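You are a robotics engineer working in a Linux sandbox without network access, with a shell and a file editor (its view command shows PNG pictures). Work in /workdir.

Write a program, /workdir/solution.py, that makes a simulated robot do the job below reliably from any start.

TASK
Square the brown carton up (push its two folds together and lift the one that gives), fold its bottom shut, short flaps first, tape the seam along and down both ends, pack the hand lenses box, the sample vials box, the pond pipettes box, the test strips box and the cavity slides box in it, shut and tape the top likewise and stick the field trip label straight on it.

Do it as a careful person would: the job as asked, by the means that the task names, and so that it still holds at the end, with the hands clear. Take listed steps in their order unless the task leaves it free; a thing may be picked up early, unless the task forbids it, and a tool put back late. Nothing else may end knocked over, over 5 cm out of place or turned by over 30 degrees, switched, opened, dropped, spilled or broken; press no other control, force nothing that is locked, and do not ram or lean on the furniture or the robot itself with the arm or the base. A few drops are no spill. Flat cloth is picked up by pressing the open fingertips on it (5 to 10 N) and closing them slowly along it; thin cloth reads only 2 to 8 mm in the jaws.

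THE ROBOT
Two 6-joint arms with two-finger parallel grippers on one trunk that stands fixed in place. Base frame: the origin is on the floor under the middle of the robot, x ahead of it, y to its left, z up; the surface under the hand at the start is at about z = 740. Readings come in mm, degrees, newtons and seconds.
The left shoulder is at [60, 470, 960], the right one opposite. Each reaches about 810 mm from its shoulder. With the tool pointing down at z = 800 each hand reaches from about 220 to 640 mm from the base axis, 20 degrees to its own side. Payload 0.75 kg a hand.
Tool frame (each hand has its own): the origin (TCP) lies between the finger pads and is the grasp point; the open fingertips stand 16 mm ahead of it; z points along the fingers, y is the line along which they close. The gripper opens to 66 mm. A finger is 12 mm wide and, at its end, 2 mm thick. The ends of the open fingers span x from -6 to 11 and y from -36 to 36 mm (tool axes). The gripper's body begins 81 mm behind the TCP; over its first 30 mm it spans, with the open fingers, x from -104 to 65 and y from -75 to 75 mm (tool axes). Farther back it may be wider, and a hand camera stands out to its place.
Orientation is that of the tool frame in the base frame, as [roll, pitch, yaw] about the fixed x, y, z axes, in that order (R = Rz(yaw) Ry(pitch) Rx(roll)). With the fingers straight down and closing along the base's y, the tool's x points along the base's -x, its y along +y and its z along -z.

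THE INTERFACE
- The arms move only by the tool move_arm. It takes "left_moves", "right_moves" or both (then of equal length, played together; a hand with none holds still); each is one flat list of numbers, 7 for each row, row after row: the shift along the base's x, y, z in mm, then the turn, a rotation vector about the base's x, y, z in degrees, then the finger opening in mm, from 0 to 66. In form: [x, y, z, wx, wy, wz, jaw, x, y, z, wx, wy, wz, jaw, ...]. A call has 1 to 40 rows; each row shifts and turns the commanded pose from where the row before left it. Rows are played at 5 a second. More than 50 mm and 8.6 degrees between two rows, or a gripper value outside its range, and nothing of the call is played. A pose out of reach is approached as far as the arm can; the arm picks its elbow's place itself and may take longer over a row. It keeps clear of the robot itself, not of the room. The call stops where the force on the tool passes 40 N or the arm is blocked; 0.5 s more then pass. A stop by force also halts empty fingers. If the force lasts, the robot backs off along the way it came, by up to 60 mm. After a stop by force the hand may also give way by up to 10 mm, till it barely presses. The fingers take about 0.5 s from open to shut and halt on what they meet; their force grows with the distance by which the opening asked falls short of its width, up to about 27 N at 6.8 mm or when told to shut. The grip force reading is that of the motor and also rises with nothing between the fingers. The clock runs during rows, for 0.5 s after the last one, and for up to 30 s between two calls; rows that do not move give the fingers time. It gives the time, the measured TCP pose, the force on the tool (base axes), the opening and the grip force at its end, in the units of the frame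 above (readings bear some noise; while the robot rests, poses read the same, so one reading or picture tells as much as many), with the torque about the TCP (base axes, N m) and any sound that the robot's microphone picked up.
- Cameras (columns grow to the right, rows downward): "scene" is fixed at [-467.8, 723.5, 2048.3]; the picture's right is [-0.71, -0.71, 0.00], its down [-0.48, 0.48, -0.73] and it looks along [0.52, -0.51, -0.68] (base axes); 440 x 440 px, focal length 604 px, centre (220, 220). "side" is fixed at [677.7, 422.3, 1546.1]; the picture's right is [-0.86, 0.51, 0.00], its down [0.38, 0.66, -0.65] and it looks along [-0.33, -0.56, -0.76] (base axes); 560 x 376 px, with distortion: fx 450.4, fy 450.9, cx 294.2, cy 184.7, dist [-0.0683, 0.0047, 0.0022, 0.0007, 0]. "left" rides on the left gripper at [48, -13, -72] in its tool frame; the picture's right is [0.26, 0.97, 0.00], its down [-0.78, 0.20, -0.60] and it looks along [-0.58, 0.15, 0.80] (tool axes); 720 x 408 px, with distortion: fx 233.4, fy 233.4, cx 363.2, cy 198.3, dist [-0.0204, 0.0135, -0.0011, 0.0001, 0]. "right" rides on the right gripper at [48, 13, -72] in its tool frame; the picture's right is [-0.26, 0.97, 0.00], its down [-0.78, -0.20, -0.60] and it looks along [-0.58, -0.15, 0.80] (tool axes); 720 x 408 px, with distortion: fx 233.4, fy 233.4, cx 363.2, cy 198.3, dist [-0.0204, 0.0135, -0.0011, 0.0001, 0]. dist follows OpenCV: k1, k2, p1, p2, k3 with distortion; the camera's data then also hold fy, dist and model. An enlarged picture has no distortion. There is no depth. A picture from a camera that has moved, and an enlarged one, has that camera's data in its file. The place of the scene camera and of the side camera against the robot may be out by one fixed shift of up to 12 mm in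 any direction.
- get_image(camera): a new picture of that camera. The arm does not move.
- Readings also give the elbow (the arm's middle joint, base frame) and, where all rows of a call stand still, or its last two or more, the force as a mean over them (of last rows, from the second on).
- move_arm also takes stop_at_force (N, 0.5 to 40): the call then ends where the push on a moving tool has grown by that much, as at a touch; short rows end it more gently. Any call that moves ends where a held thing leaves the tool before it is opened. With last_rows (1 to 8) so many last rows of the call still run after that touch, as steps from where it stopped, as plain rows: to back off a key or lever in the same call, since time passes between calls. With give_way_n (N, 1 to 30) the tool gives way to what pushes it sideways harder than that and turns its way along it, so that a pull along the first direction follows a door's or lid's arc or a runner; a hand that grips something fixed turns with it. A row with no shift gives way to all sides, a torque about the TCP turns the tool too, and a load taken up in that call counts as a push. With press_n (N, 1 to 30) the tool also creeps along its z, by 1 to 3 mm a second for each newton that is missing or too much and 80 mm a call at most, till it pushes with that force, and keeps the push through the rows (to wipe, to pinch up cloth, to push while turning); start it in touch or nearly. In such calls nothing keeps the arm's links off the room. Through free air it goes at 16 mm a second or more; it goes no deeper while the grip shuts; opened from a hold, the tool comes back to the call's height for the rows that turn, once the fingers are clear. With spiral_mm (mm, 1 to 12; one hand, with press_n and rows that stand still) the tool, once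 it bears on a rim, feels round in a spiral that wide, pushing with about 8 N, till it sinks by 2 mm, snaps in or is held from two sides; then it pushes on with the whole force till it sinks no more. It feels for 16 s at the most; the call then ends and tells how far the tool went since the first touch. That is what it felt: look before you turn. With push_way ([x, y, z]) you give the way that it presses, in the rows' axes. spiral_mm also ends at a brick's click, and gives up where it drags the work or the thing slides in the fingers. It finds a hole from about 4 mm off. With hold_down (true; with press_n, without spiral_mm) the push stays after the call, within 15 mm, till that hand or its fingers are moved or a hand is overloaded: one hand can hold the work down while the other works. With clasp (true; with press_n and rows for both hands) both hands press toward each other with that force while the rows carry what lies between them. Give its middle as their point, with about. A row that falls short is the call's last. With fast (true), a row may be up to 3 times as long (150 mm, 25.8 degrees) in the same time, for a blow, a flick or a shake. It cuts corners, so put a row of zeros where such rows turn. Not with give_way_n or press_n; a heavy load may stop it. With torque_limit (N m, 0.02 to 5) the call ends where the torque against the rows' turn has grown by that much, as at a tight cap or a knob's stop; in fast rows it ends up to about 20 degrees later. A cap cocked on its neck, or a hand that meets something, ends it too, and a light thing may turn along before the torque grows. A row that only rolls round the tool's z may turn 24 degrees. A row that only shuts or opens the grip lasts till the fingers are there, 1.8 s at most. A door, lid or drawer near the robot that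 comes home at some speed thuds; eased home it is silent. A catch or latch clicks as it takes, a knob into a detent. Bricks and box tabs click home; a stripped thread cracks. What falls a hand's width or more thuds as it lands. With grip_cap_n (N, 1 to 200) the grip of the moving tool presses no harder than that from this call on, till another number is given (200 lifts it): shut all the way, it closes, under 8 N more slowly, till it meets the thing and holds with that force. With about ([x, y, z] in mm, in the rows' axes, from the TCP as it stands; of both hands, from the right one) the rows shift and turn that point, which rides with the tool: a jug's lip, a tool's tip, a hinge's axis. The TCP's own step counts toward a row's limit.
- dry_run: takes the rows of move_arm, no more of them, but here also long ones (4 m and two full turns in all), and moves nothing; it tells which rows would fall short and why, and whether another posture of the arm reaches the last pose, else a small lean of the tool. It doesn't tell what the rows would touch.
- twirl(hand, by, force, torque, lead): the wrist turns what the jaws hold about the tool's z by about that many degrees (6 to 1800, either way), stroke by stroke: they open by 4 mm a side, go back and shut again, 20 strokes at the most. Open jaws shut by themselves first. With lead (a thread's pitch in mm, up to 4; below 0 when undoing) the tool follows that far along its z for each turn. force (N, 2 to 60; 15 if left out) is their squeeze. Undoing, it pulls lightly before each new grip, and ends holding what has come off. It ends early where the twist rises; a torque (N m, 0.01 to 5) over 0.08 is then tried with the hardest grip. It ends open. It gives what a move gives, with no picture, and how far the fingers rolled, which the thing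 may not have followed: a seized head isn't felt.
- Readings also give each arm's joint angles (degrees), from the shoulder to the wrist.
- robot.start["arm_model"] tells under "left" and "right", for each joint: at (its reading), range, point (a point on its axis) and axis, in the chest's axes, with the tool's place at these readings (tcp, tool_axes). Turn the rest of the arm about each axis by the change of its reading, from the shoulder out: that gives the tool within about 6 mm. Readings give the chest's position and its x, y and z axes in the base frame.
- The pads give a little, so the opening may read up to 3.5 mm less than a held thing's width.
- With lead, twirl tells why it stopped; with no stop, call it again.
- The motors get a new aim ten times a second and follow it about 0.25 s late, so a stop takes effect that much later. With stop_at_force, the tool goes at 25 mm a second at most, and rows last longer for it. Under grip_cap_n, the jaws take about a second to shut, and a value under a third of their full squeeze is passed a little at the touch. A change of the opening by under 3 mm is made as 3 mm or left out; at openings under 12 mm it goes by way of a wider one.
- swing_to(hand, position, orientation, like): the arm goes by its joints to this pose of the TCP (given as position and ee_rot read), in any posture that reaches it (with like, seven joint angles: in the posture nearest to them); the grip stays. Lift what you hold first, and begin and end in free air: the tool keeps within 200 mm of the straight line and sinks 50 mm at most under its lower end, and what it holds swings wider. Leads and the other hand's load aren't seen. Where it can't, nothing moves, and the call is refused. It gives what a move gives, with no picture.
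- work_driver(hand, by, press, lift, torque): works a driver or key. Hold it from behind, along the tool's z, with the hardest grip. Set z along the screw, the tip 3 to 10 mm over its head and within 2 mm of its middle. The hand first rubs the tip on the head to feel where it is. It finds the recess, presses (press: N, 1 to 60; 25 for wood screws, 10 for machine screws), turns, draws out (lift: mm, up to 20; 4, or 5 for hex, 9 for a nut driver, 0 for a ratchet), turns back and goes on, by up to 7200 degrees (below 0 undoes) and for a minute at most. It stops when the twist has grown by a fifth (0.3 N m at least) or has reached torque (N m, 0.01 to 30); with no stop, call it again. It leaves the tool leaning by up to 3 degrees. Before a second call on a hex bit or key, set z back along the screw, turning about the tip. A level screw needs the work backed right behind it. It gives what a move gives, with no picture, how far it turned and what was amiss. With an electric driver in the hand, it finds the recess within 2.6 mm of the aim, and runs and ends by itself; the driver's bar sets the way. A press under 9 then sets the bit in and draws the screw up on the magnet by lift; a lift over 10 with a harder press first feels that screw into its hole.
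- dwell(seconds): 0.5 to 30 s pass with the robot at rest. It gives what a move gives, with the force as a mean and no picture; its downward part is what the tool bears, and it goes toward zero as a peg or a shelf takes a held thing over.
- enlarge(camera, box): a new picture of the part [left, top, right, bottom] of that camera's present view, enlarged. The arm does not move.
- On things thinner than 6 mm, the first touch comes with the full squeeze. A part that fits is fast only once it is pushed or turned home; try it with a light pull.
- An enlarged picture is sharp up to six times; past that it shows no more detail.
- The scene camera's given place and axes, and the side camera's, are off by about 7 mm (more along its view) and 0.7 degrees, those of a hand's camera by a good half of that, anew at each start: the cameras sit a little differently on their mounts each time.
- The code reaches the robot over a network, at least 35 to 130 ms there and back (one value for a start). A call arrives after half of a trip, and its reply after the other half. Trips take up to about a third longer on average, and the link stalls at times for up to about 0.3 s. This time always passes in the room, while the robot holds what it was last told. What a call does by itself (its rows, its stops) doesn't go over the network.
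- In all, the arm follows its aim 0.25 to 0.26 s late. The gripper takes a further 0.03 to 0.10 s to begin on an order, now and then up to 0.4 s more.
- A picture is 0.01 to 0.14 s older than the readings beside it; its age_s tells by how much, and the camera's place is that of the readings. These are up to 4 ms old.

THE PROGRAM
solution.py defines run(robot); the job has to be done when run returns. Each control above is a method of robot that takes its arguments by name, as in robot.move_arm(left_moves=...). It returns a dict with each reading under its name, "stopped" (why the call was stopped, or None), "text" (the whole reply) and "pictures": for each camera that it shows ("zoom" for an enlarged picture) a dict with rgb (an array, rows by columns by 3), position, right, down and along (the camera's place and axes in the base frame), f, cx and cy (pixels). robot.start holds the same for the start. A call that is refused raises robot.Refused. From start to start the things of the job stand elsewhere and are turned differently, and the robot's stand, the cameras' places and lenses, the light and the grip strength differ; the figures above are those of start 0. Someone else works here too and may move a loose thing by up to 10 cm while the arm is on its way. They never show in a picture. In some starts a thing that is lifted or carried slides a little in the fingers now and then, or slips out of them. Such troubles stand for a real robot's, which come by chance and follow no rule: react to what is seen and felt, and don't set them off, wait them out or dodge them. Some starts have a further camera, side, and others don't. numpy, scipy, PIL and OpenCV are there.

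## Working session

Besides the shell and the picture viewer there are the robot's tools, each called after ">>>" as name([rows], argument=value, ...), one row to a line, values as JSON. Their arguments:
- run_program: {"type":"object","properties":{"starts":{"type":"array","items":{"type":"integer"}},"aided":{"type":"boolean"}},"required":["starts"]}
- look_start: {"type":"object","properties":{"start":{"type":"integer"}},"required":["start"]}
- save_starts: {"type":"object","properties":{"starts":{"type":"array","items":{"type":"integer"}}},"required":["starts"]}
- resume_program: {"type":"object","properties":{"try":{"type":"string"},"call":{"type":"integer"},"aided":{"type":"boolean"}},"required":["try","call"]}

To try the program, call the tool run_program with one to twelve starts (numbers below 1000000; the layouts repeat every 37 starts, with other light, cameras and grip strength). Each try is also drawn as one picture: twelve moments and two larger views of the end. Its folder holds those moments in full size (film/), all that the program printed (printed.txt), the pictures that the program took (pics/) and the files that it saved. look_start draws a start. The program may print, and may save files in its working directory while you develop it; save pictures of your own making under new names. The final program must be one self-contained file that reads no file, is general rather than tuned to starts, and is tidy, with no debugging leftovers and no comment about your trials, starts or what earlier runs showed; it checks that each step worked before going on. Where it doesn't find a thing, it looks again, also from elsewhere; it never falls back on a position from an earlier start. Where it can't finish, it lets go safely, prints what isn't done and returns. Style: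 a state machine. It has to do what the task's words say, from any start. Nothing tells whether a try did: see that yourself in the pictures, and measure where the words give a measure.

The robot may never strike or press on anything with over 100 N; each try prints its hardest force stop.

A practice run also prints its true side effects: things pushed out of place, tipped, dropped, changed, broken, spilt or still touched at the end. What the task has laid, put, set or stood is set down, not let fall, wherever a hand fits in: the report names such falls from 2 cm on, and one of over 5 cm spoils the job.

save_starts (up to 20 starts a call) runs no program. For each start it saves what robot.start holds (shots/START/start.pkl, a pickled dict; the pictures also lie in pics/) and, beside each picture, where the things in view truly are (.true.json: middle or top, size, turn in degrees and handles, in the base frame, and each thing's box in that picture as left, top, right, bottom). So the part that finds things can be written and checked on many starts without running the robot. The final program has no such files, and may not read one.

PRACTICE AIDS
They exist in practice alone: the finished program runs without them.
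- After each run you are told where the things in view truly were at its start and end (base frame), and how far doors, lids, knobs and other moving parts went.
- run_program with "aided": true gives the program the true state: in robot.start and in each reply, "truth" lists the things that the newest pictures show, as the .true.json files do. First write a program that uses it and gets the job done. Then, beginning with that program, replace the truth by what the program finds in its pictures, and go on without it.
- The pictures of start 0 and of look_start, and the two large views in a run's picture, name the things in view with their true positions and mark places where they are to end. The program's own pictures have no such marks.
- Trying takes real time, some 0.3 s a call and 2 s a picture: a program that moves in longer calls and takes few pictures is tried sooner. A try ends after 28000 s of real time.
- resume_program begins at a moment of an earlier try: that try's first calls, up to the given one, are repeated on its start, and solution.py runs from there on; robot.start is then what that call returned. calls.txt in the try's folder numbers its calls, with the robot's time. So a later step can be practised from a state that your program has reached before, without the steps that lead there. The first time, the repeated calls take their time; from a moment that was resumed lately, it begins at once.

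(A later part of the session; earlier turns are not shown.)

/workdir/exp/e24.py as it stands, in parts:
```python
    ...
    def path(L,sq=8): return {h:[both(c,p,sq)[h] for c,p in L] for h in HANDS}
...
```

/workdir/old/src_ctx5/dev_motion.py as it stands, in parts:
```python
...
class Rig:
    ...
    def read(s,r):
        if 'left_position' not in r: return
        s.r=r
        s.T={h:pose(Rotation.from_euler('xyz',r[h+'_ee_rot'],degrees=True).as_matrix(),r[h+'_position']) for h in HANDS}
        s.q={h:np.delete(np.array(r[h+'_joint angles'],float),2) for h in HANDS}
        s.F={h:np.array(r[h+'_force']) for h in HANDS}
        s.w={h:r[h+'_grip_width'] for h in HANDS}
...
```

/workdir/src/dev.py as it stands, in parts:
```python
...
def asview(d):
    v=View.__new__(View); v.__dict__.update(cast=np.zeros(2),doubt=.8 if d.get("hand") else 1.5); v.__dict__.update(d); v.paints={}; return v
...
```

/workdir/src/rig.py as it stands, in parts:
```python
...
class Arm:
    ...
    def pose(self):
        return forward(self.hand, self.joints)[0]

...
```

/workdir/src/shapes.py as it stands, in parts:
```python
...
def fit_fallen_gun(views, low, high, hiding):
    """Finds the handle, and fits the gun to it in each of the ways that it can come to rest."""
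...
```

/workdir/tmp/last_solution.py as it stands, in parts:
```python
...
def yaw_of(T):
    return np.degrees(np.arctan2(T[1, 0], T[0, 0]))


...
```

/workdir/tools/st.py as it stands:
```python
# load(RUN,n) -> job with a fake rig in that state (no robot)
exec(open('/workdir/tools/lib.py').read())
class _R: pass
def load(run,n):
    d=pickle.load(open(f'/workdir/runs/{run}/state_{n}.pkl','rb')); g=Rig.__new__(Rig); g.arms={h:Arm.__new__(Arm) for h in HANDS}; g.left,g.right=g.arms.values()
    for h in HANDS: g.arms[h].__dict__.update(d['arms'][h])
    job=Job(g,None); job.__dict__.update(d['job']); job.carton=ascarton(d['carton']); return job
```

```bash
cd /workdir && cat > tmp/s4.py <<'E'
exec(open('/workdir/tools/st.py').read())
import time
def views(run,ns): return [asview(pickle.load(open(f'runs/{run}/pics/v{n:04d}.pkl','rb'))) for n in ns if os.path.exists(f'runs/{run}/pics/v{n:04d}.pkl')]
for run,ns in [('123_start6',range(340,344)),('123_start6',range(345,349)),('123_start6',[346,347]),('123_start6',[351,352]),('123_start6',[346,347,351,352]),('119_start6',range(305,313)),('119_start6',range(315,345)),('123_start6',range(219,223)),('123_start6',[220,221])]:
    V=views(run,ns); t=time.time(); f=fit_fallen_gun(V,(200,-850),(700,-200),[])
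    print(run,ns,[v.hand for v in V][:8],f.pose[:3,3],yaw_of(f.pose),f.pose[:3,2],f.hits,round(f.share,2),f.doubts,'\n    ',[(g.hits,round(g.share,2)) for g in DEV['fallen']],round(time.time()-t,1))
E
python3 tmp/s4.py; cat tools/lib.py | head -60; cat src/dev.py
```

```text
123_start6 range(340, 344) ['left', 'right', None, None] [ 479.7 -265.   766. ] 85.74630231279758 [ 0.   0.1 -1. ] 39 0.49 [2.4 2.6 1.3 2. ] 
     [(49, np.float64(0.39)), (63, np.float64(0.2)), (39, np.float64(0.49)), (33, np.float64(0.14)), (58, np.float64(0.53)), (174, np.float64(0.61)), (50, np.float64(0.33)), (60, np.float64(0.24))] 0.9
123_start6 range(345, 349) ['left', 'right', None, None] [ 481.9 -419.4  790. ] -81.99303119936921 [1.  0.1 0. ] 282 0.48 [1.2 1.3 0.3 1.1] 
     [(59, np.float64(0.09)), (74, np.float64(0.1)), (36, np.float64(0.1)), (62, np.float64(0.15)), (60, np.float64(0.1)), (282, np.float64(0.48)), (59, np.float64(0.13)), (93, np.float64(0.16))] 0.9
123_start6 [346, 347] ['right', None] [ 483.4 -421.7  790. ] -80.56559017446075 [1.  0.2 0. ] 134 0.6 [2.1 2.  0.8 1.8] 
     [(61, np.float64(0.31)), (70, np.float64(0.16)), (49, np.float64(0.32)), (62, np.float64(0.29)), (70, np.float64(0.39)), (134, np.float64(0.6)), (61, np.float64(0.38)), (55, np.float64(0.13))] 0.5
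123_start6 [351, 352] ['right', None] [ 480.1 -417.3  790. ] -81.23314655876766 [1.  0.2 0. ] 79 0.75 [2.  3.6 1.  1.9] 
     [(57, np.float64(0.26)), (49, np.float64(0.39)), (55, np.float64(0.33)), (51, np.float64(0.43)), (53, np.float64(0.2)), (79, np.float64(0.75)), (55, np.float64(0.36)), (65, np.float64(0.42))] 0.5
123_start6 [346, 347, 351, 352] ['right', None, 'right', None] [ 420.3 -241.7  787. ] 129.3470279685545 [0.8 0.6 0. ] 106 0.34 [1.9 2.6 1.9 1.9] 
     [(105, np.float64(0.24)), (110, np.float64(0.19)), (81, np.float64(0.25)), (102, np.float64(0.3)), (112, np.float64(0.28)), (58, np.float64(0.2)), (106, np.float64(0.34)), (109, np.float64(0.2))] 0.9
119_start6 range(305, 313) [None, None, 'left', 'right', None, None] [ 546.  -440.5  766. ] -79.5981836128986 [ 0.  -0.1 -1. ] 477 0.74 [0.7 0.9 0.3 0.8] 
     [(386, np.float64(0.27)), (397, np.float64(0.4)), (207, np.float64(0.31)), (477, np.float64(0.74)), (144, np.float64(0.15)), (261, np.float64(0.34)), (162, np.float64(0.2)), (363, np.float64(0.44))] 1.2
119_start6 range(315, 345) ['left', None, None, 'left', None, None, 'left', None] [ 545.3 -441.6  766. ] -79.91862541161528 [ 0.  -0.1 -1. ] 266 0.37 [1.  1.1 0.3 1.1] 
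     [(202, np.float64(0.14)), (133, np.float64(0.12)), (169, np.float64(0.25)), (266, np.float64(0.37)), (162, np.float64(0.15)), (83, np.float64(0.1)), (144, np.float64(0.17)), (102, np.float64(0.1))] 3.7
123_start6 range(219, 223) ['left', 'right', None, None] [ 231.5 -596.3  766. ] 173.09549207340828 [-0.1  0.  -1. ] 113 0.5 [1.4 0.7 0.5 1.3] 
     [(213, np.float64(0.5)), (344, np.float64(0.51)), (113, np.float64(0.5)), (112, np.float64(0.29)), (79, np.float64(0.27)), (77, np.float64(0.15)), (96, np.float64(0.28)), (101, np.float64(0.2))] 0.9
123_start6 [220, 221] ['right', None] [ 236.2 -595.4  766. ] 172.60104807249357 [-0.1  0.  -1. ] 85 0.77 [1.8 0.8 0.6 1.7] 
     [(109, np.float64(0.58)), (199, np.float64(0.61)), (85, np.float64(0.77)), (85, np.float64(0.4)), (52, np.float64(0.28)), (59, np.float64(0.22)), (47, np.float64(0.32)), (81, np.float64(0.22))] 0.5
import os,glob
_c=os.getcwd(); os.chdir('/tmp')
for _f in ['head','kin','rig','view','room','model','moves','sight','shapes','eyes','worker','job','dev']: exec(compile(open(f'/workdir/src/{_f}.py').read(),f'/workdir/src/{_f}.py','exec'))
os.chdir(_c)
def views(run): return [asview(pickle.load(open(f,'rb'))) for f in sorted(glob.glob(f'/workdir/runs/{run}/pics/v*.pkl'))]
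def survey(run,n=36):
    d=pickle.load(open(f'/workdir/runs/{run}/state_{n}.pkl','rb')); V=[v for v in views(run) if v.n<=n and v.hand]
    for v in V: v.correct(d['arms'][v.hand]['offsets'],d['arms'][v.hand]['mount'])
    for h in HANDS:
        c=colour_cast([v for v in V if v.hand==h])
        for v in V:
            if v.hand==h: v.cast=c
    return V,d
COL={'card':(170,120,60),'tape':(255,200,120),'red':(255,0,0),'mat':(60,120,160),'hand lenses':(0,220,0),'sample vials':(255,255,0),'pond pipettes':(255,110,0),'test strips':(190,0,255),'cavity slides':(0,0,255),'robot':(0,0,0),'white':(255,255,255)}
def classes(v):
    im=np.full(v.rgb.shape,150.)
    for k in ('card','mat','white','robot','pond pipettes','tape','red','hand lenses','sample vials','test strips','cavity slides'):
        a=paint(v,k)[...,None]; im=im*(1-a)+a*COL[k]
    return im.astype('uint8')
def overlay(v,parts,reach=4,spacing=7,crop=True,size=400):
    k=2; im=cv2.resize(v.rgb,None,fx=k,fy=k,interpolation=cv2.INTER_CUBIC); allp=[]
    for name,own,hid in parts:
        _,_,P,out=outline(v,own,hid,spacing)
        if len(P)<3: continue
        off,found,cov,g=find_edges(v,name,P,out,reach); px=(v.project(P)+.5)*k-.5; allp.append(px)
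        for p,o,f,c in zip(px,off,found,cov): cv2.circle(im,(int(round(p[0])),int(round(p[1]))),2,(0,255,255) if f and abs(o)<2.2 else (255,255,0) if f else (90,90,255) if c else (255,0,255),-1)
    if not allp: return None
    if crop:
        a=np.vstack(allp); c=(a.min(0)+a.max(0))/2; r=int(np.ptp(a,axis=0).max()/2+30)
        im=cv2.resize(cv2.getRectSubPix(im,(2*r,2*r),tuple(map(float,c))),(size,size),interpolation=cv2.INTER_AREA)
    return im
def sheet(ims,cols,out='/workdir/tmp/a.png'):
    ims=[i for i in ims if i is not None]
    while len(ims)%cols: ims.append(ims[0]*0)
    cv2.imwrite(out,np.vstack([np.hstack(ims[i:i+cols]) for i in range(0,len(ims),cols)])[...,::-1])


import os,pickle,time,json,sys
np.set_printoptions(precision=1,suppress=True,linewidth=220)
LOG=open('log.txt','w',buffering=1); DEV={}
def log(*a,**k): print(*[round(float(x),2) if isinstance(x,(float,np.floating)) else x for x in a],file=LOG,**k)
def things(r):
    t=r['truth']
    if isinstance(t,dict): t=t['things']
    return {x['name'].replace('brown carton ',''):x for x in t}
class DevRig(Rig):
    quiet=True
    def __init__(s,robot):
        robot.start.setdefault('pictures',{}); super().__init__(robot); s.n=0; s.truth=things(robot.start) if robot.start.get('truth') else {}; s.fresh={}; s.reply={}
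    def call(s,name,**k):
        s.n+=1; r=super().call(name,**k); s.reply=r
        if name=='move_arm': s.fresh={}
        if r.get('truth'): s.truth.update(things(r)); s.fresh.update(things(r))
        if name=='move_arm':
            hs=[h for h in HANDS if h+'_moves' in k]
            extra=[f'{a}={v}' for a,v in r.items() if not (a=='heard' and DEV.get('trace')) and not a.startswith(('left_','right_','chest','text','time_s','pictures','stopped','truth')) and 'joints allow' not in a and 'stops so far' not in a]
            if not s.quiet or r['stopped'] or extra: log(s.n,'t%.0f'%r['time_s'],*[f"{h[0]} p{a.pose[:3,3]} e{a.pose[:3,3]-a.goal[:3,3]} F{a.force.round()} w{a.width}" for h in hs for a in [s.arms[h]]],r['stopped'] or '',*extra)
        return r
def flat(v): return {k:x for k,x in v.__dict__.items() if k!='paints'}
def asview(d):
    v=View.__new__(View); v.__dict__.update(cast=np.zeros(2),doubt=.8 if d.get("hand") else 1.5); v.__dict__.update(d); v.paints={}; return v
def ascarton(d):
    if d is None: return None
    c=Carton.__new__(Carton); c.__dict__.update(d); return c
def true_carton(T,guess):
    from scipy.optimize import least_squares
    fl={e:[T.get(f'{k} {e} flap',{}).get('now',a) for k,a in zip(SIDES,guess.flaps[e])] for e in ('bottom','top')}
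    op=[T[k+' wall']['now'] if k!='back' else 180-T[k+' wall']['now'] for k in SIDES[1:] if k+' wall' in T]
    c=guess.but(opening=np.mean(op) if op else guess.opening,**fl)
    def miss(p):
        r=[]
        for k,(W,lo,hi) in c.but(x=p[0],y=p[1],yaw=p[2]).panels().items():
            n='brown carton' if k=='front' else k+' wall' if isinstance(k,str) else f'{k[0]} {k[1]} flap'
            if n in T: r.append(apply(W,(np.array(lo)+hi)/2)-T[n]['centre'])
        return np.ravel(r)
    if len(miss([0,0,0]))<6: return None,0
    f=least_squares(miss,[c.x,c.y,c.yaw]); return c.but(x=f.x[0],y=f.x[1],yaw=f.x[2]),np.abs(f.fun).max()
class DevEyes(Eyes):
    gauge=np.eye(4)
    def look(s,camera,point=None,size=0.):
        v=super().look(camera,point,size)
        if v: v.n=s.rig.n; v.cam=camera; pickle.dump(flat(v),open(f'pics/v{v.n:04d}.pkl','wb'))
        return v
    def T(s):
        G=s.gauge; out={}
        for k,t in s.rig.fresh.items():
            t=dict(t); out[k]=t
            if 'centre' in t: t['centre']=apply(G,t['centre'])
            if 'yaw' in t: t['yaw']+=yaw_of(G)
            if 'handles' in t: t['handles']=apply(G,t['handles'])
        return out
    def q(s,kind,*a):
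        f=s.last; pickle.dump((kind,a,[v.n for v in s.seen],s.T()),open(f'pics/q{s.rig.n:04d}_{len(os.listdir("pics"))}.pkl','wb'))
        return f'#{s.rig.n} '+''.join(v.cam[:2] if not v.hand else v.cam[0].upper() for v in s.seen[-6:])+f' {f.hits} {f.share:.2f} d{f.doubts[:3].max():.1f}'
    def carton(s,guess,**k):
        c=super().carton(guess,**k); tag=s.q('carton',dict(guess.__dict__),k); t,res=true_carton(s.T(),c or guess); F=lambda c:np.round(list(c.upper.values())).astype(int)
        log('   C',tag,*([c.stance[:2],vec(c.x,c.y,c.yaw,c.opening),F(c)] if c else ['NONE']),*(['| err',vec(c.x-t.x,c.y-t.y,c.yaw-t.yaw,c.opening-t.opening),F(t)] if c and t else ['| true',vec(t.x,t.y,t.yaw,t.opening),F(t)] if t else []),'res %.0f'%res if res>5 else '')
        return c
    def lv(s,name,T,tag,per):
        t=s.T().get(name) or (s.rig.truth.get(name) if s.gauge is DevEyes.gauge else None)
        if t and T is not None: s.pairs=getattr(s,'pairs',[])+[(vec(*t['centre']),T[:3,3])]
        log('   '+name[:12],tag,'NONE' if T is None else vec(*T[:3,3],yaw_of(T)),*(['| err',vec(*(T[:3,3]-t['centre']),wrap(yaw_of(T)-t['yaw'],per)),'tilt %s'%t['tilt'] if t.get('tilt') else ''] if t and T is not None else ['| true',t['centre'],t['yaw'],t.get('tilt')] if t else []))
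        return T
    def box(s,name,guess,hiding):
        T=super().box(name,guess,hiding); return s.lv(name+' box',T,s.q('box',name,guess,hiding),180)
    def level_thing(s,kind,guess):
        T=super().level_thing(kind,guess); return s.lv({'gun':'red tape gun','label':'field trip label'}[kind],T,s.q(kind,guess),360)
    def calibrate_fixed(s,parts,points):
        if getattr(s,'pairs',None):
            a,b=(np.array(x)[:,:2] for x in zip(*s.pairs)); A,B=a-a.mean(0),b-b.mean(0); R=rot(Z,np.degrees(np.arctan2((A[:,0]*B[:,1]-A[:,1]*B[:,0]).sum(),(A*B).sum())))
            s.gauge=pose(R,np.append(b.mean(0)-R[:2,:2]@a.mean(0),0)); log('   gauge',yaw_of(s.gauge),apply(s.gauge,(350,-160,0))-(350,-160,0))
        pickle.dump((parts,points),open('pics/parts.pkl','wb')); super().calibrate_fixed(parts,points)
    def true_gun(s):
        t=s.T().get('red tape gun')
        if not t: return None
        I=inverse(s.rig.right.pose); c=apply(I,t['centre']); d=c-apply(I,t['handles'][0])
        sw=np.degrees(np.arctan2(d[0],d[2])); p=np.degrees(np.arcsin(d[1]/np.linalg.norm(d)))-10.4
        return sw,p,pose(gun_in_hand(sw,p)[:3,:3],c)
    def gun_in_hand(s,guess,unsure=False):
        n=super().gun_in_hand(guess,unsure); tag=s.q('hang',guess,unsure,s.rig.right.pose); t=s.true_gun()
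        log('   hang',tag,n,*(['| true',vec(*t[:2]),'roller err',apply(gun_in_hand(*n),GUN_ROLLER)-apply(t[2],GUN_ROLLER)] if t and n is not None else [])); return n
    def box_in_hand(s,hand,name,held):
        H=super().box_in_hand(hand,name,held); tag=s.q('held',hand,name,held,s.rig.arms[hand].pose); t=s.T().get(name+' box'); P=s.rig.arms[hand].pose
        log('   held',tag,'NONE' if H is None else vec(*apply(held@inverse(H),(0,0,0)),*rotvec((held@inverse(H))[:3,:3])),*(['| true',apply(held@inverse(P),t['centre']),t.get('tilt')] if t else [])); return H
    def label_in_hand(s,hand,pinch):
        H=super().label_in_hand(hand,pinch); log('   label held',s.q('lheld',hand,pinch,s.rig.arms[hand].pose),s.last.numbers); return H
    def label_at(s,L):
        T=super().label_at(L); return s.lv('field trip label',T,s.q('lat',L),360)
    def bare_places(s,c):
        s.q('tape',dict(c.__dict__)); return super().bare_places(c)
def side(job,P,size):
    e=job.eyes; return next(filter(None,(e.look(c,np.array(P,float),size) for c in ('side','scene') if c in e.lenses)),None)
def peek(job,size=400,always=False):
    if (DEV.get('peek') or always) and job.carton:
        side(job,job.carton.pose[:3,3]+30*Z,size); T=job.eyes.T(); ab=lambda k:''.join(w[0].upper() if w!='bottom' else 'b' for w in k.split()[:2]).replace('T','t').replace('W','w')
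        log('   PEEK',job.rig.n,' '.join(f"{ab(k)}={v['now']:.0f}" for k,v in sorted(T.items()) if 'now' in v),*[f"{k[:4]}{apply(inverse(job.carton.rim),T[k+' box']['centre'])}t{T[k+' box']['tilt']}" for k in job.packed if k+' box' in T])
def trace_gun(job,stop,B):
    if not DEV.get('trace'): log(*[round(float(x)) for x in stop[:2]])
    if DEV.get('trace'):
        a=job.rig.right; side(job,B[:3,3],700); c,res=true_carton(job.eyes.T(),job.carton); side(job,apply(a.pose,(20,0,140)),330); t=job.eyes.true_gun(); I=inverse(c.rim if c and res<6 else B)
        log(job.rig.n,*[round(float(x)) for x in stop[:4]],'w',a.width,*(['true',vec(*t[:2]),apply(I@a.pose@t[2],GUN_ROLLER)] if t else []),*(['C',vec(*apply(inverse(B),c.rim[:3,3])[:2],c.yaw-yaw_of(B),c.opening),'%.0f'%res] if c else []),*job.rig.sounds[DEV.get('heard',0):]); DEV['heard']=len(job.rig.sounds)
def peek_box(job,hand,name,pick):
    if DEV.get('box'):
        a=job.rig.arms[hand]; job.eyes.look(hand); side(job,pick[:3,3],120); t=job.eyes.T().get(name+' box',{})
        log('   BOX',job.rig.n,'w',a.width,'e',a.pose[:3,3]-pick[:3,3],'F',a.force,'q',a.joints,*(['in tool',apply(inverse(a.pose),t['centre']),t['yaw'],t['tilt']] if t else []))
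def peek_label(job,hand):
    if DEV.get('label',1):
        a=job.rig.arms[hand]; side(job,apply(a.pose,(0,0,40)),230); t=job.eyes.T().get('field trip label',{})
        log('   LABEL',job.rig.n,'w',a.width,'tip',apply(a.pose,FINGERTIP),'e',a.pose[:3,3]-a.goal[:3,3],*([t['centre'],'yaw %.0f'%t['yaw'],'tilt',t['tilt'],t['foot_top_z']] if t else []),*job.rig.sounds); job.rig.sounds.clear()
class Stop(BaseException): pass
def failed(job,state,trouble):
    log('!! TROUBLE',state,job.rig.n,trouble); peek(job,560,True)
    if DEV.get('halt') is not None and sum(job.tries.values())>=DEV['halt']: raise Stop
def mark(job,state):
    g,e=job.rig,job.eyes; log('==',state,g.n,'t%.0f'%g.reply.get('time_s',0))
    if g.n==DEV.get('loaded'): return
    pickle.dump(dict(arms={h:dict(a.__dict__) for h,a in g.arms.items()},n=g.n,truth=g.truth,state=state,job={k:v for k,v in job.__dict__.items() if k not in('rig','eyes','carton')},carton=job.carton and dict(job.carton.__dict__),
        eyes=dict(casts=e.casts,fixes=e.fixes,gauge=e.gauge),lenses={c:{**flat(v),'rgb':None} for c,v in e.lenses.items()}),open(f'state_{g.n}.pkl','wb'))
    if state==DEV.get('stop'): raise Stop
def start(robot,run=None,n=None,state=None,quiet=True,**dev):
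    DEV.update(dev); os.makedirs('pics',exist_ok=True); g=DevRig(robot); g.quiet=quiet; e=DevEyes(g); job=Job(g,e)
    if run:
        d=pickle.load(open(f'/workdir/runs/{run}/state_{n}.pkl','rb')); g.n=DEV['loaded']=n; g.truth=d['truth']
        for h in HANDS: g.arms[h].__dict__.update(d['arms'][h])
        job.__dict__.update(d['job']); job.tries.clear(); job.carton=ascarton(d['carton']); e.__dict__.update(d['eyes']); e.lenses={c:asview(v) for c,v in d['lenses'].items()}; state=state or d['state']
    return job,state or 'survey'
def play(job,state):
    try: job.run(state)
    except Stop: pass
```

```bash
cd /workdir && cat src/rig.py src/room.py
```

```text
HANDS = ("left", "right")
OPEN, SHUT = 66.0, 0.0
TIP = 16.0
TABLE = 740.0
LONGEST_ROW = 47.0, 8.2
FRICTION = vec(0.14, 0.75, 0.35, 0.22, 0.2, 0.17)


class Trouble(Exception):
    """A step has not worked."""


class Arm:
    """One arm: what its motors read, and where it truly is once its offsets are known."""

    def __init__(self, hand, reply):
        self.hand = hand
        self.offsets = np.zeros(6)
        self.mount = np.eye(4)
        self.jaw = OPEN
        self.update(reply)
        self.restart()

    def update(self, reply):
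        turn = Rotation.from_euler("xyz", reply[self.hand + "_ee_rot"], degrees=True).as_matrix()
        self.read = pose(turn, reply[self.hand + "_position"])
        rough = np.delete(np.array(reply[self.hand + "_joint angles"], float), 2)
        fine = nearest_posture(self.hand, self.read, rough)
        self.read_joints = fine if fine is not None and np.abs(fine - rough).max() < 0.3 else rough
        self.force = np.array(reply[self.hand + "_force"], float)
        self.width = reply[self.hand + "_grip_width"]
        self.squeeze = reply[self.hand + "_gripper_force"]

    def restart(self):
        """Takes the place where the arm stands as its command."""
        self.lead = np.zeros(6)
        self.aim = self.read_joints.copy()
        self.sent = self.aim - sag(self.hand, self.aim)
        self.told = forward(self.hand, self.sent)[0]

    def row_to(self, q):
        """The row that takes the command to these joint angles, rounded as the robot rounds it."""
        T = forward(self.hand, q)[0]
        shift, turn = (T - self.told)[:3, 3].round(1), rotvec(T[:3, :3] @ self.told[:3, :3].T).round(2)
        self.sent, self.told = q, pose(from_rotvec(turn) @ self.told[:3, :3], self.told[:3, 3] + shift)
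        return [*shift.tolist(), *turn.tolist(), self.jaw]

    @property
    def joints(self):
        return self.read_joints + self.offsets

    @property
    def pose(self):
        return forward(self.hand, self.joints)[0]

    @property
    def goal_joints(self):
        return self.aim + self.offsets

    @property
    def goal(self):
        return forward(self.hand, self.goal_joints)[0]


class Rig:
    """The robot, moved in true poses."""

    def __init__(self, robot):
        self.robot = robot
        self.arms = {hand: Arm(hand, robot.start) for hand in HANDS}
        self.left, self.right = self.arms["left"], self.arms["right"]
        self.sounds, self.adrift = [], set()

    def call(self, name, **arguments):
        try:
            reply = getattr(self.robot, name)(**arguments)
        except self.robot.Refused as refusal:
            raise Trouble(f"a call was refused: {refusal}") from None
        if "left_position" in reply:
            for arm in self.arms.values():
                arm.update(reply)
        self.sounds += re.findall("[a-z]+", str(reply.get("heard", "")))
        return reply

    def play(self, tracks, **options):
        """Plays lists of joint angles, as the motors count them; it bears with rows that fall a little short."""
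        arms, rows = [self.arms[hand] for hand in tracks], []
        last = np.array([arm.sent for arm in arms])
        for ends in map(np.array, zip(*tracks.values())):
            gaps = [gap(forward(hand, a)[0], forward(hand, b)[0]) for hand, a, b in zip(tracks, last, ends)]
            rows += list(np.linspace(last, ends, 2 + int(np.max(np.array(gaps) / LONGEST_ROW)))[1:])
            last = ends
        moves = {arm.hand + "_moves": [arm.row_to(row[k]) for row in rows] for k, arm in enumerate(arms)}
        played, lacking = 0, 0.0
        while played < len(rows):
            reply = self.call("move_arm", **{key: sum(part[played:played + 40], []) for key, part in moves.items()}, **options)
            why = next((str(value) for key, value in reply.items() if "out of reach" in key), "")
            short = re.search(r"row (\d+).*short by ([\d.]+) mm and ([\d.]+) degrees", why)
            if why or reply["stopped"]:
                lacking += max(float(short[2]), 2 * float(short[3]), 1.0) if short and not reply["stopped"] else np.inf
                self.adrift.update(tracks)
            if lacking > 8:
                for arm in arms:
                    arm.restart()
                raise Trouble(f"a move fell short: {reply['stopped'] or why}")
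            played += int(short[1]) if short else 40

    def drive(self, tracks, hold=0, **options):
        """Plays lists of true joint angles, each joint commanded ahead by what its friction costs."""
        sent = {}
        for hand, track in tracks.items():
            arm, rows = self.arms[hand], []
            last = arm.goal_joints
            for q in track + [track[-1]] * hold:
                arm.lead = np.clip(arm.lead + 2 * (q - last), -FRICTION, FRICTION)
                arm.aim, last = q - arm.offsets, q
                rows.append(arm.aim - sag(hand, q) + arm.lead)
            sent[hand] = rows
        self.play(sent, **options)

    def renew(self, hand):
        """Gives a hand in free air its command anew, since a move that falls short leaves that known only roughly."""
        arm = self.arms[hand]
        self.adrift.discard(hand)
        angles = Rotation.from_matrix(arm.told[:3, :3]).as_euler("xyz", degrees=True)
        self.call("swing_to", hand=hand, position=arm.told[:3, 3].tolist(), orientation=angles.tolist(),
                  like=np.insert(arm.sent, 2, 0).tolist())

    def move(self, left=None, right=None, step=30.0, turn=6.0, jaw=None, hold=0, **options):
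        """Straight moves through a pose or a list of poses for each hand, in steps of so many mm and degrees a row."""
        paths = {hand: [p] if isinstance(p, np.ndarray) else list(p)
                 for hand, p in zip(HANDS, (left, right)) if p is not None}
        for hand, opening in (jaw or {}).items():
            self.arms[hand].jaw = float(opening)
            paths.setdefault(hand, [self.arms[hand].goal])
        tracks = {hand: [self.arms[hand].goal_joints] for hand in paths}
        at = {hand: self.arms[hand].goal for hand in paths}
        for leg in range(max(len(path) for path in paths.values())):
            to = {hand: path[min(leg, len(path) - 1)] for hand, path in paths.items()}
            gaps = np.array([gap(at[hand], to[hand]) for hand in paths]) / (step, turn)
            count = max(1, int(np.ceil(gaps.max() - 1e-6)))
            for hand, track in tracks.items():
                for k in range(1, count + 1):
                    q = nearest_posture(hand, blend(at[hand], to[hand], k / count), track[-1])
                    if q is None or np.any(q < JOINT_LOW - 3) or np.any(q > JOINT_HIGH + 3):
                        raise Trouble(f"the {hand} arm cannot reach {to[hand][:3, 3].round()}")
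                    track.append(q)
            at = to
        self.drive({hand: track[1:] for hand, track in tracks.items()}, hold, **options)

    def sweep(self, ways, hold=0):
        """Moves arms by their joints through lists of true postures."""
        tracks = {hand: [self.arms[hand].goal_joints] for hand in ways}
        for ends in zip(*ways.values()):
            count = 1.0
            for (hand, track), end in zip(tracks.items(), ends):
                poses = [forward(hand, q)[0] for q in np.linspace(track[-1], end, 13)]
                gaps = np.array([gap(A, B) for A, B in zip(poses, poses[1:])]) / (38.0, 6.5)
                count = max(count, 12 * gaps.max(), np.abs(end - track[-1]).max() / 9.0)
            for track, end in zip(tracks.values(), ends):
                track += list(np.linspace(track[-1], end, int(np.ceil(count)) + 1)[1:])
        self.drive({hand: track[1:] for hand, track in tracks.items()}, hold)

    def settle(self, *hands, tries=2, within=1.0):
        """Works off what the hands still lack of their goals."""
        for _ in range(tries):
            tracks = {}
            for hand in hands:
                arm = self.arms[hand]
                distance = gap(arm.pose, arm.goal)[0]
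                if distance > 20:
                    arm.restart()
                    raise Trouble(f"something holds the {hand} hand up")
                if distance > within:
                    lack = np.clip(arm.goal_joints - arm.joints, -1.5, 1.5)
                    arm.lead = arm.lead + lack
                    tracks[hand] = [arm.sent + lack]
            if not tracks:
                return
            self.play(tracks)

    def grip(self, hand, opening, rows=3, **options):
        arm = self.arms[hand]
        arm.jaw = float(opening)
        self.play({hand: [arm.sent] * rows}, **options)
        return arm.width

    def look(self, camera, box=None):
        if box is None:
            picture = self.call("get_image", camera=camera)["pictures"][camera]
        else:
            picture = self.call("enlarge", camera=camera, box=[int(v) for v in box])["pictures"]["zoom"]
        return View(picture, self.arms.get(camera))


def block(T, low, high):
    """An obstacle: the box between two corners in the frame T."""
    low, high = np.asarray(low, float), np.asarray(high, float)
    return inverse(T @ pose(None, (low + high) / 2)), (high - low) / 2


def skin(low, high, spacing=30.0):
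    """Points on the faces of a box."""
    axes = [np.linspace(a, b, int(np.ceil((b - a) / spacing)) + 1) for a, b in zip(low, high)]
    points = np.array(list(itertools.product(*axes)))
    return points[(np.isclose(points, low) | np.isclose(points, high)).any(1)]


def distances(points, blocks):
    """The distance from each obstacle (rows) to each point; below zero inside one."""
    into, half = map(np.array, zip(*blocks))
    d = np.abs(into[:, :3, :3] @ points.T + into[:, :3, 3:]) - half[..., None]
    return np.sqrt((np.maximum(d, 0) ** 2).sum(1)) + np.minimum(d.max(1), 0)


def clearance(points, blocks):
    return distances(points, blocks).min()


HAND_PARTS = [((-35, -70, -105), (35, 70, -72)), ((35, -30, -85), (65, 30, -58)),
              ((-110, -25, -135), (-55, 25, -92)), ((-35, -35, -230), (35, 35, -105))]
HAND_SKIN = np.vstack([skin(*part, spacing=24.0) for part in HAND_PARTS])
FIXTURES = [block(np.eye(4), (-500, -1200, 0), (1200, 1200, TABLE)),
            block(np.eye(4), (-300, -700, 0), (183, 700, 842))]


def hand_skin(jaw):
    """Points on a hand, in its tool frame."""
    depth = np.array([0.0, 12.0, 25.0, 45.0, 70.0])
    fingers = [(x, side * y, TIP - d) for d in depth for side in (-1, 1)
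               for x in (-0.38 * d, 10 + 0.3 * d) for y in (jaw / 2, jaw / 2 + 1 + min(0.44 * d, 27))]
    return np.vstack([fingers, HAND_SKIN])


def forearm(hand, q):
    _, elbow, wrist = forward(hand, q)
    return pose(frame(wrist - elbow, x=np.cross(Z, wrist - SHOULDER[hand])), elbow)


FOREARM_PART = (-28, -28, -30), (28, 28, FOREARM)
FOREARM_SKIN = skin(*FOREARM_PART, spacing=60.0)


def arm_skin(hand, q, on_tool):
    return np.vstack([apply(forward(hand, q)[0], on_tool), apply(forearm(hand, q), FOREARM_SKIN)])


def arm_blocks(hand, q, jaw):
    T = forward(hand, q)[0]
    fingers = (-20, -jaw / 2 - 20, -72), (28, jaw / 2 + 20, TIP)
    return [block(T, *part) for part in HAND_PARTS + [fingers]] + [block(forearm(hand, q), *FOREARM_PART)]


def detours(hand, start, end):
    """Ways from one posture to another, the plainest first."""
    def raised(q, by):
        return np.clip(q - vec(0, by, 0, 0, 0, 0), JOINT_LOW + 20, JOINT_HIGH)

    def backed(q, back, up):
        T = forward(hand, q)[0]
        other = nearest_posture(hand, shifted(T, up * Z - back * T[:3, 2]), q)
        return other if other is not None and joint_margin(other) > 0 else q

    for back, up in ((0, 0), (0, 70), (70, 20), (110, 70)):
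        a, b = backed(start, back, up), backed(end, back, up)
        yield [start, a, b, end]
        for by in (10, 22, 36):
            yield [start, a, raised((a + b) / 2, by), b, end]
            yield [start, a, raised(a, by), raised(b, by), b, end]
        for by in (0, 15, 30):
            yield [start, a, raised(a, by), raised(PARKED[hand], by), raised(b, by), b, end]


def find_way(hand, start, end, on_tool, blocks):
    """Postures to pass through so that the arm keeps 25 mm from each obstacle, or less near an end that lies close to it."""
    def spare(q):
        return distances(arm_skin(hand, q, on_tool), blocks).min(1)

    ends = [(forward(hand, q)[0][:3, 3], spare(q) - 3) for q in (start, end)]

    def lack(q):
        """Zero with all the room that is needed, one with the least that will do."""
        at = forward(hand, q)[0][:3, 3]
        needed = np.minimum(*(np.minimum(room + 0.2 * np.linalg.norm(at - place), 25) for place, room in ends))
        return ((needed - spare(q)) / np.maximum(needed - 6, 3)).max()

    best, least = None, 1.0
    for way in detours(hand, start, end):
        way, worst = [b for a, b in zip(way, way[1:]) if np.abs(b - a).max() > 0.01] or [end], -np.inf
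        steps = (q for a, b in zip([start] + way, way)
                 for q in np.linspace(a, b, 2 + int(np.abs((b - a) * (1, 1, 0.8, 0.5, 0.5, 0.25)).max() / 2))[1:])
        for q in steps:
            worst = max(worst, lack(q))
            if worst >= least:
                break
        else:
            best, least = way, worst
        if least <= 0:
            break
    if best is None:
        raise Trouble(f"the {hand} hand has no free way")
    if least > 0: log("   tight way", hand, least)  # dev
    return best


PARKED = {"left": vec(15, -30, 115, 0, 80, 0), "right": vec(-5, -30, 115, 0, 80, 0)}
SURVEY = {"left": [(61, 41, 41, 0, 86, 1), (47, 35, 52, 4, 96, 57), (50, -2, 98, -3, 80, 41), (70, 5, 105, -45, 70, -8),
                   (54, 6, 102, -19, 44, -85), (19, 2, 96, -9, 79, -110), (29, 3, 90, -3, 91, -31), (21, 10, 98, 51, 100, 2),
                   (41, 10, 99, 23, 67, -32), (35, 28, 64, 30, 100, -11)],
          "right": [(-18, -9, 112, -1, 82, -8), (1, 2, 95, -4, 85, -59), (35, -1, 111, -37, 36, -90), (50, 10, 95, -45, 80, -45),
                    (44, -21, 140, -5, 26, 8), (37, -15, 110, -2, 81, 27), (47, 26, 63, 3, 100, 18), (47, 29, 64, 0, 87, 107),
                    (33, 14, 97, 37, 71, 70), (10, 7, 101, 50, 81, 85)]}
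```

```bash
cd /workdir && ls runs/119_start6 runs/123_start6 | grep -v state_; cat runs/123_start6/printed.txt | tail -20; tail -30 runs/123_start6/calls.txt
```

```text
runs/119_start6:
calls.txt
film
film.png
log.txt
pics
printed.txt
solution.py

runs/123_start6:
calls.txt
film
film.png
log.txt
pics
printed.txt
solution.py
put_gun_back: a move fell short: stopped in row 11 (right hand): the held thing left the tool; the commanded pose is now the measured one
fetch_gun: the gun is not to be seen
fetch_gun: the gun is not to be seen
398 537.1 s enlarge
399 540.2 s move_arm
400 540.4 s get_image
401 540.5 s enlarge
402 540.7 s enlarge
403 543.4 s move_arm
404 543.5 s enlarge
405 543.6 s get_image
406 543.8 s enlarge
407 543.9 s enlarge
408 546.2 s move_arm
409 546.4 s get_image
410 546.5 s get_image
411 546.6 s enlarge
412 546.8 s enlarge
413 549.2 s move_arm
414 549.3 s get_image
415 549.5 s get_image
416 549.6 s enlarge
417 549.8 s enlarge
418 554.9 s move_arm
419 555.0 s get_image
420 555.2 s get_image
421 555.3 s enlarge
422 555.5 s enlarge
423 561.4 s move_arm
424 561.6 s get_image
425 561.7 s enlarge
426 561.9 s enlarge
427 562.5 s enlarge
```

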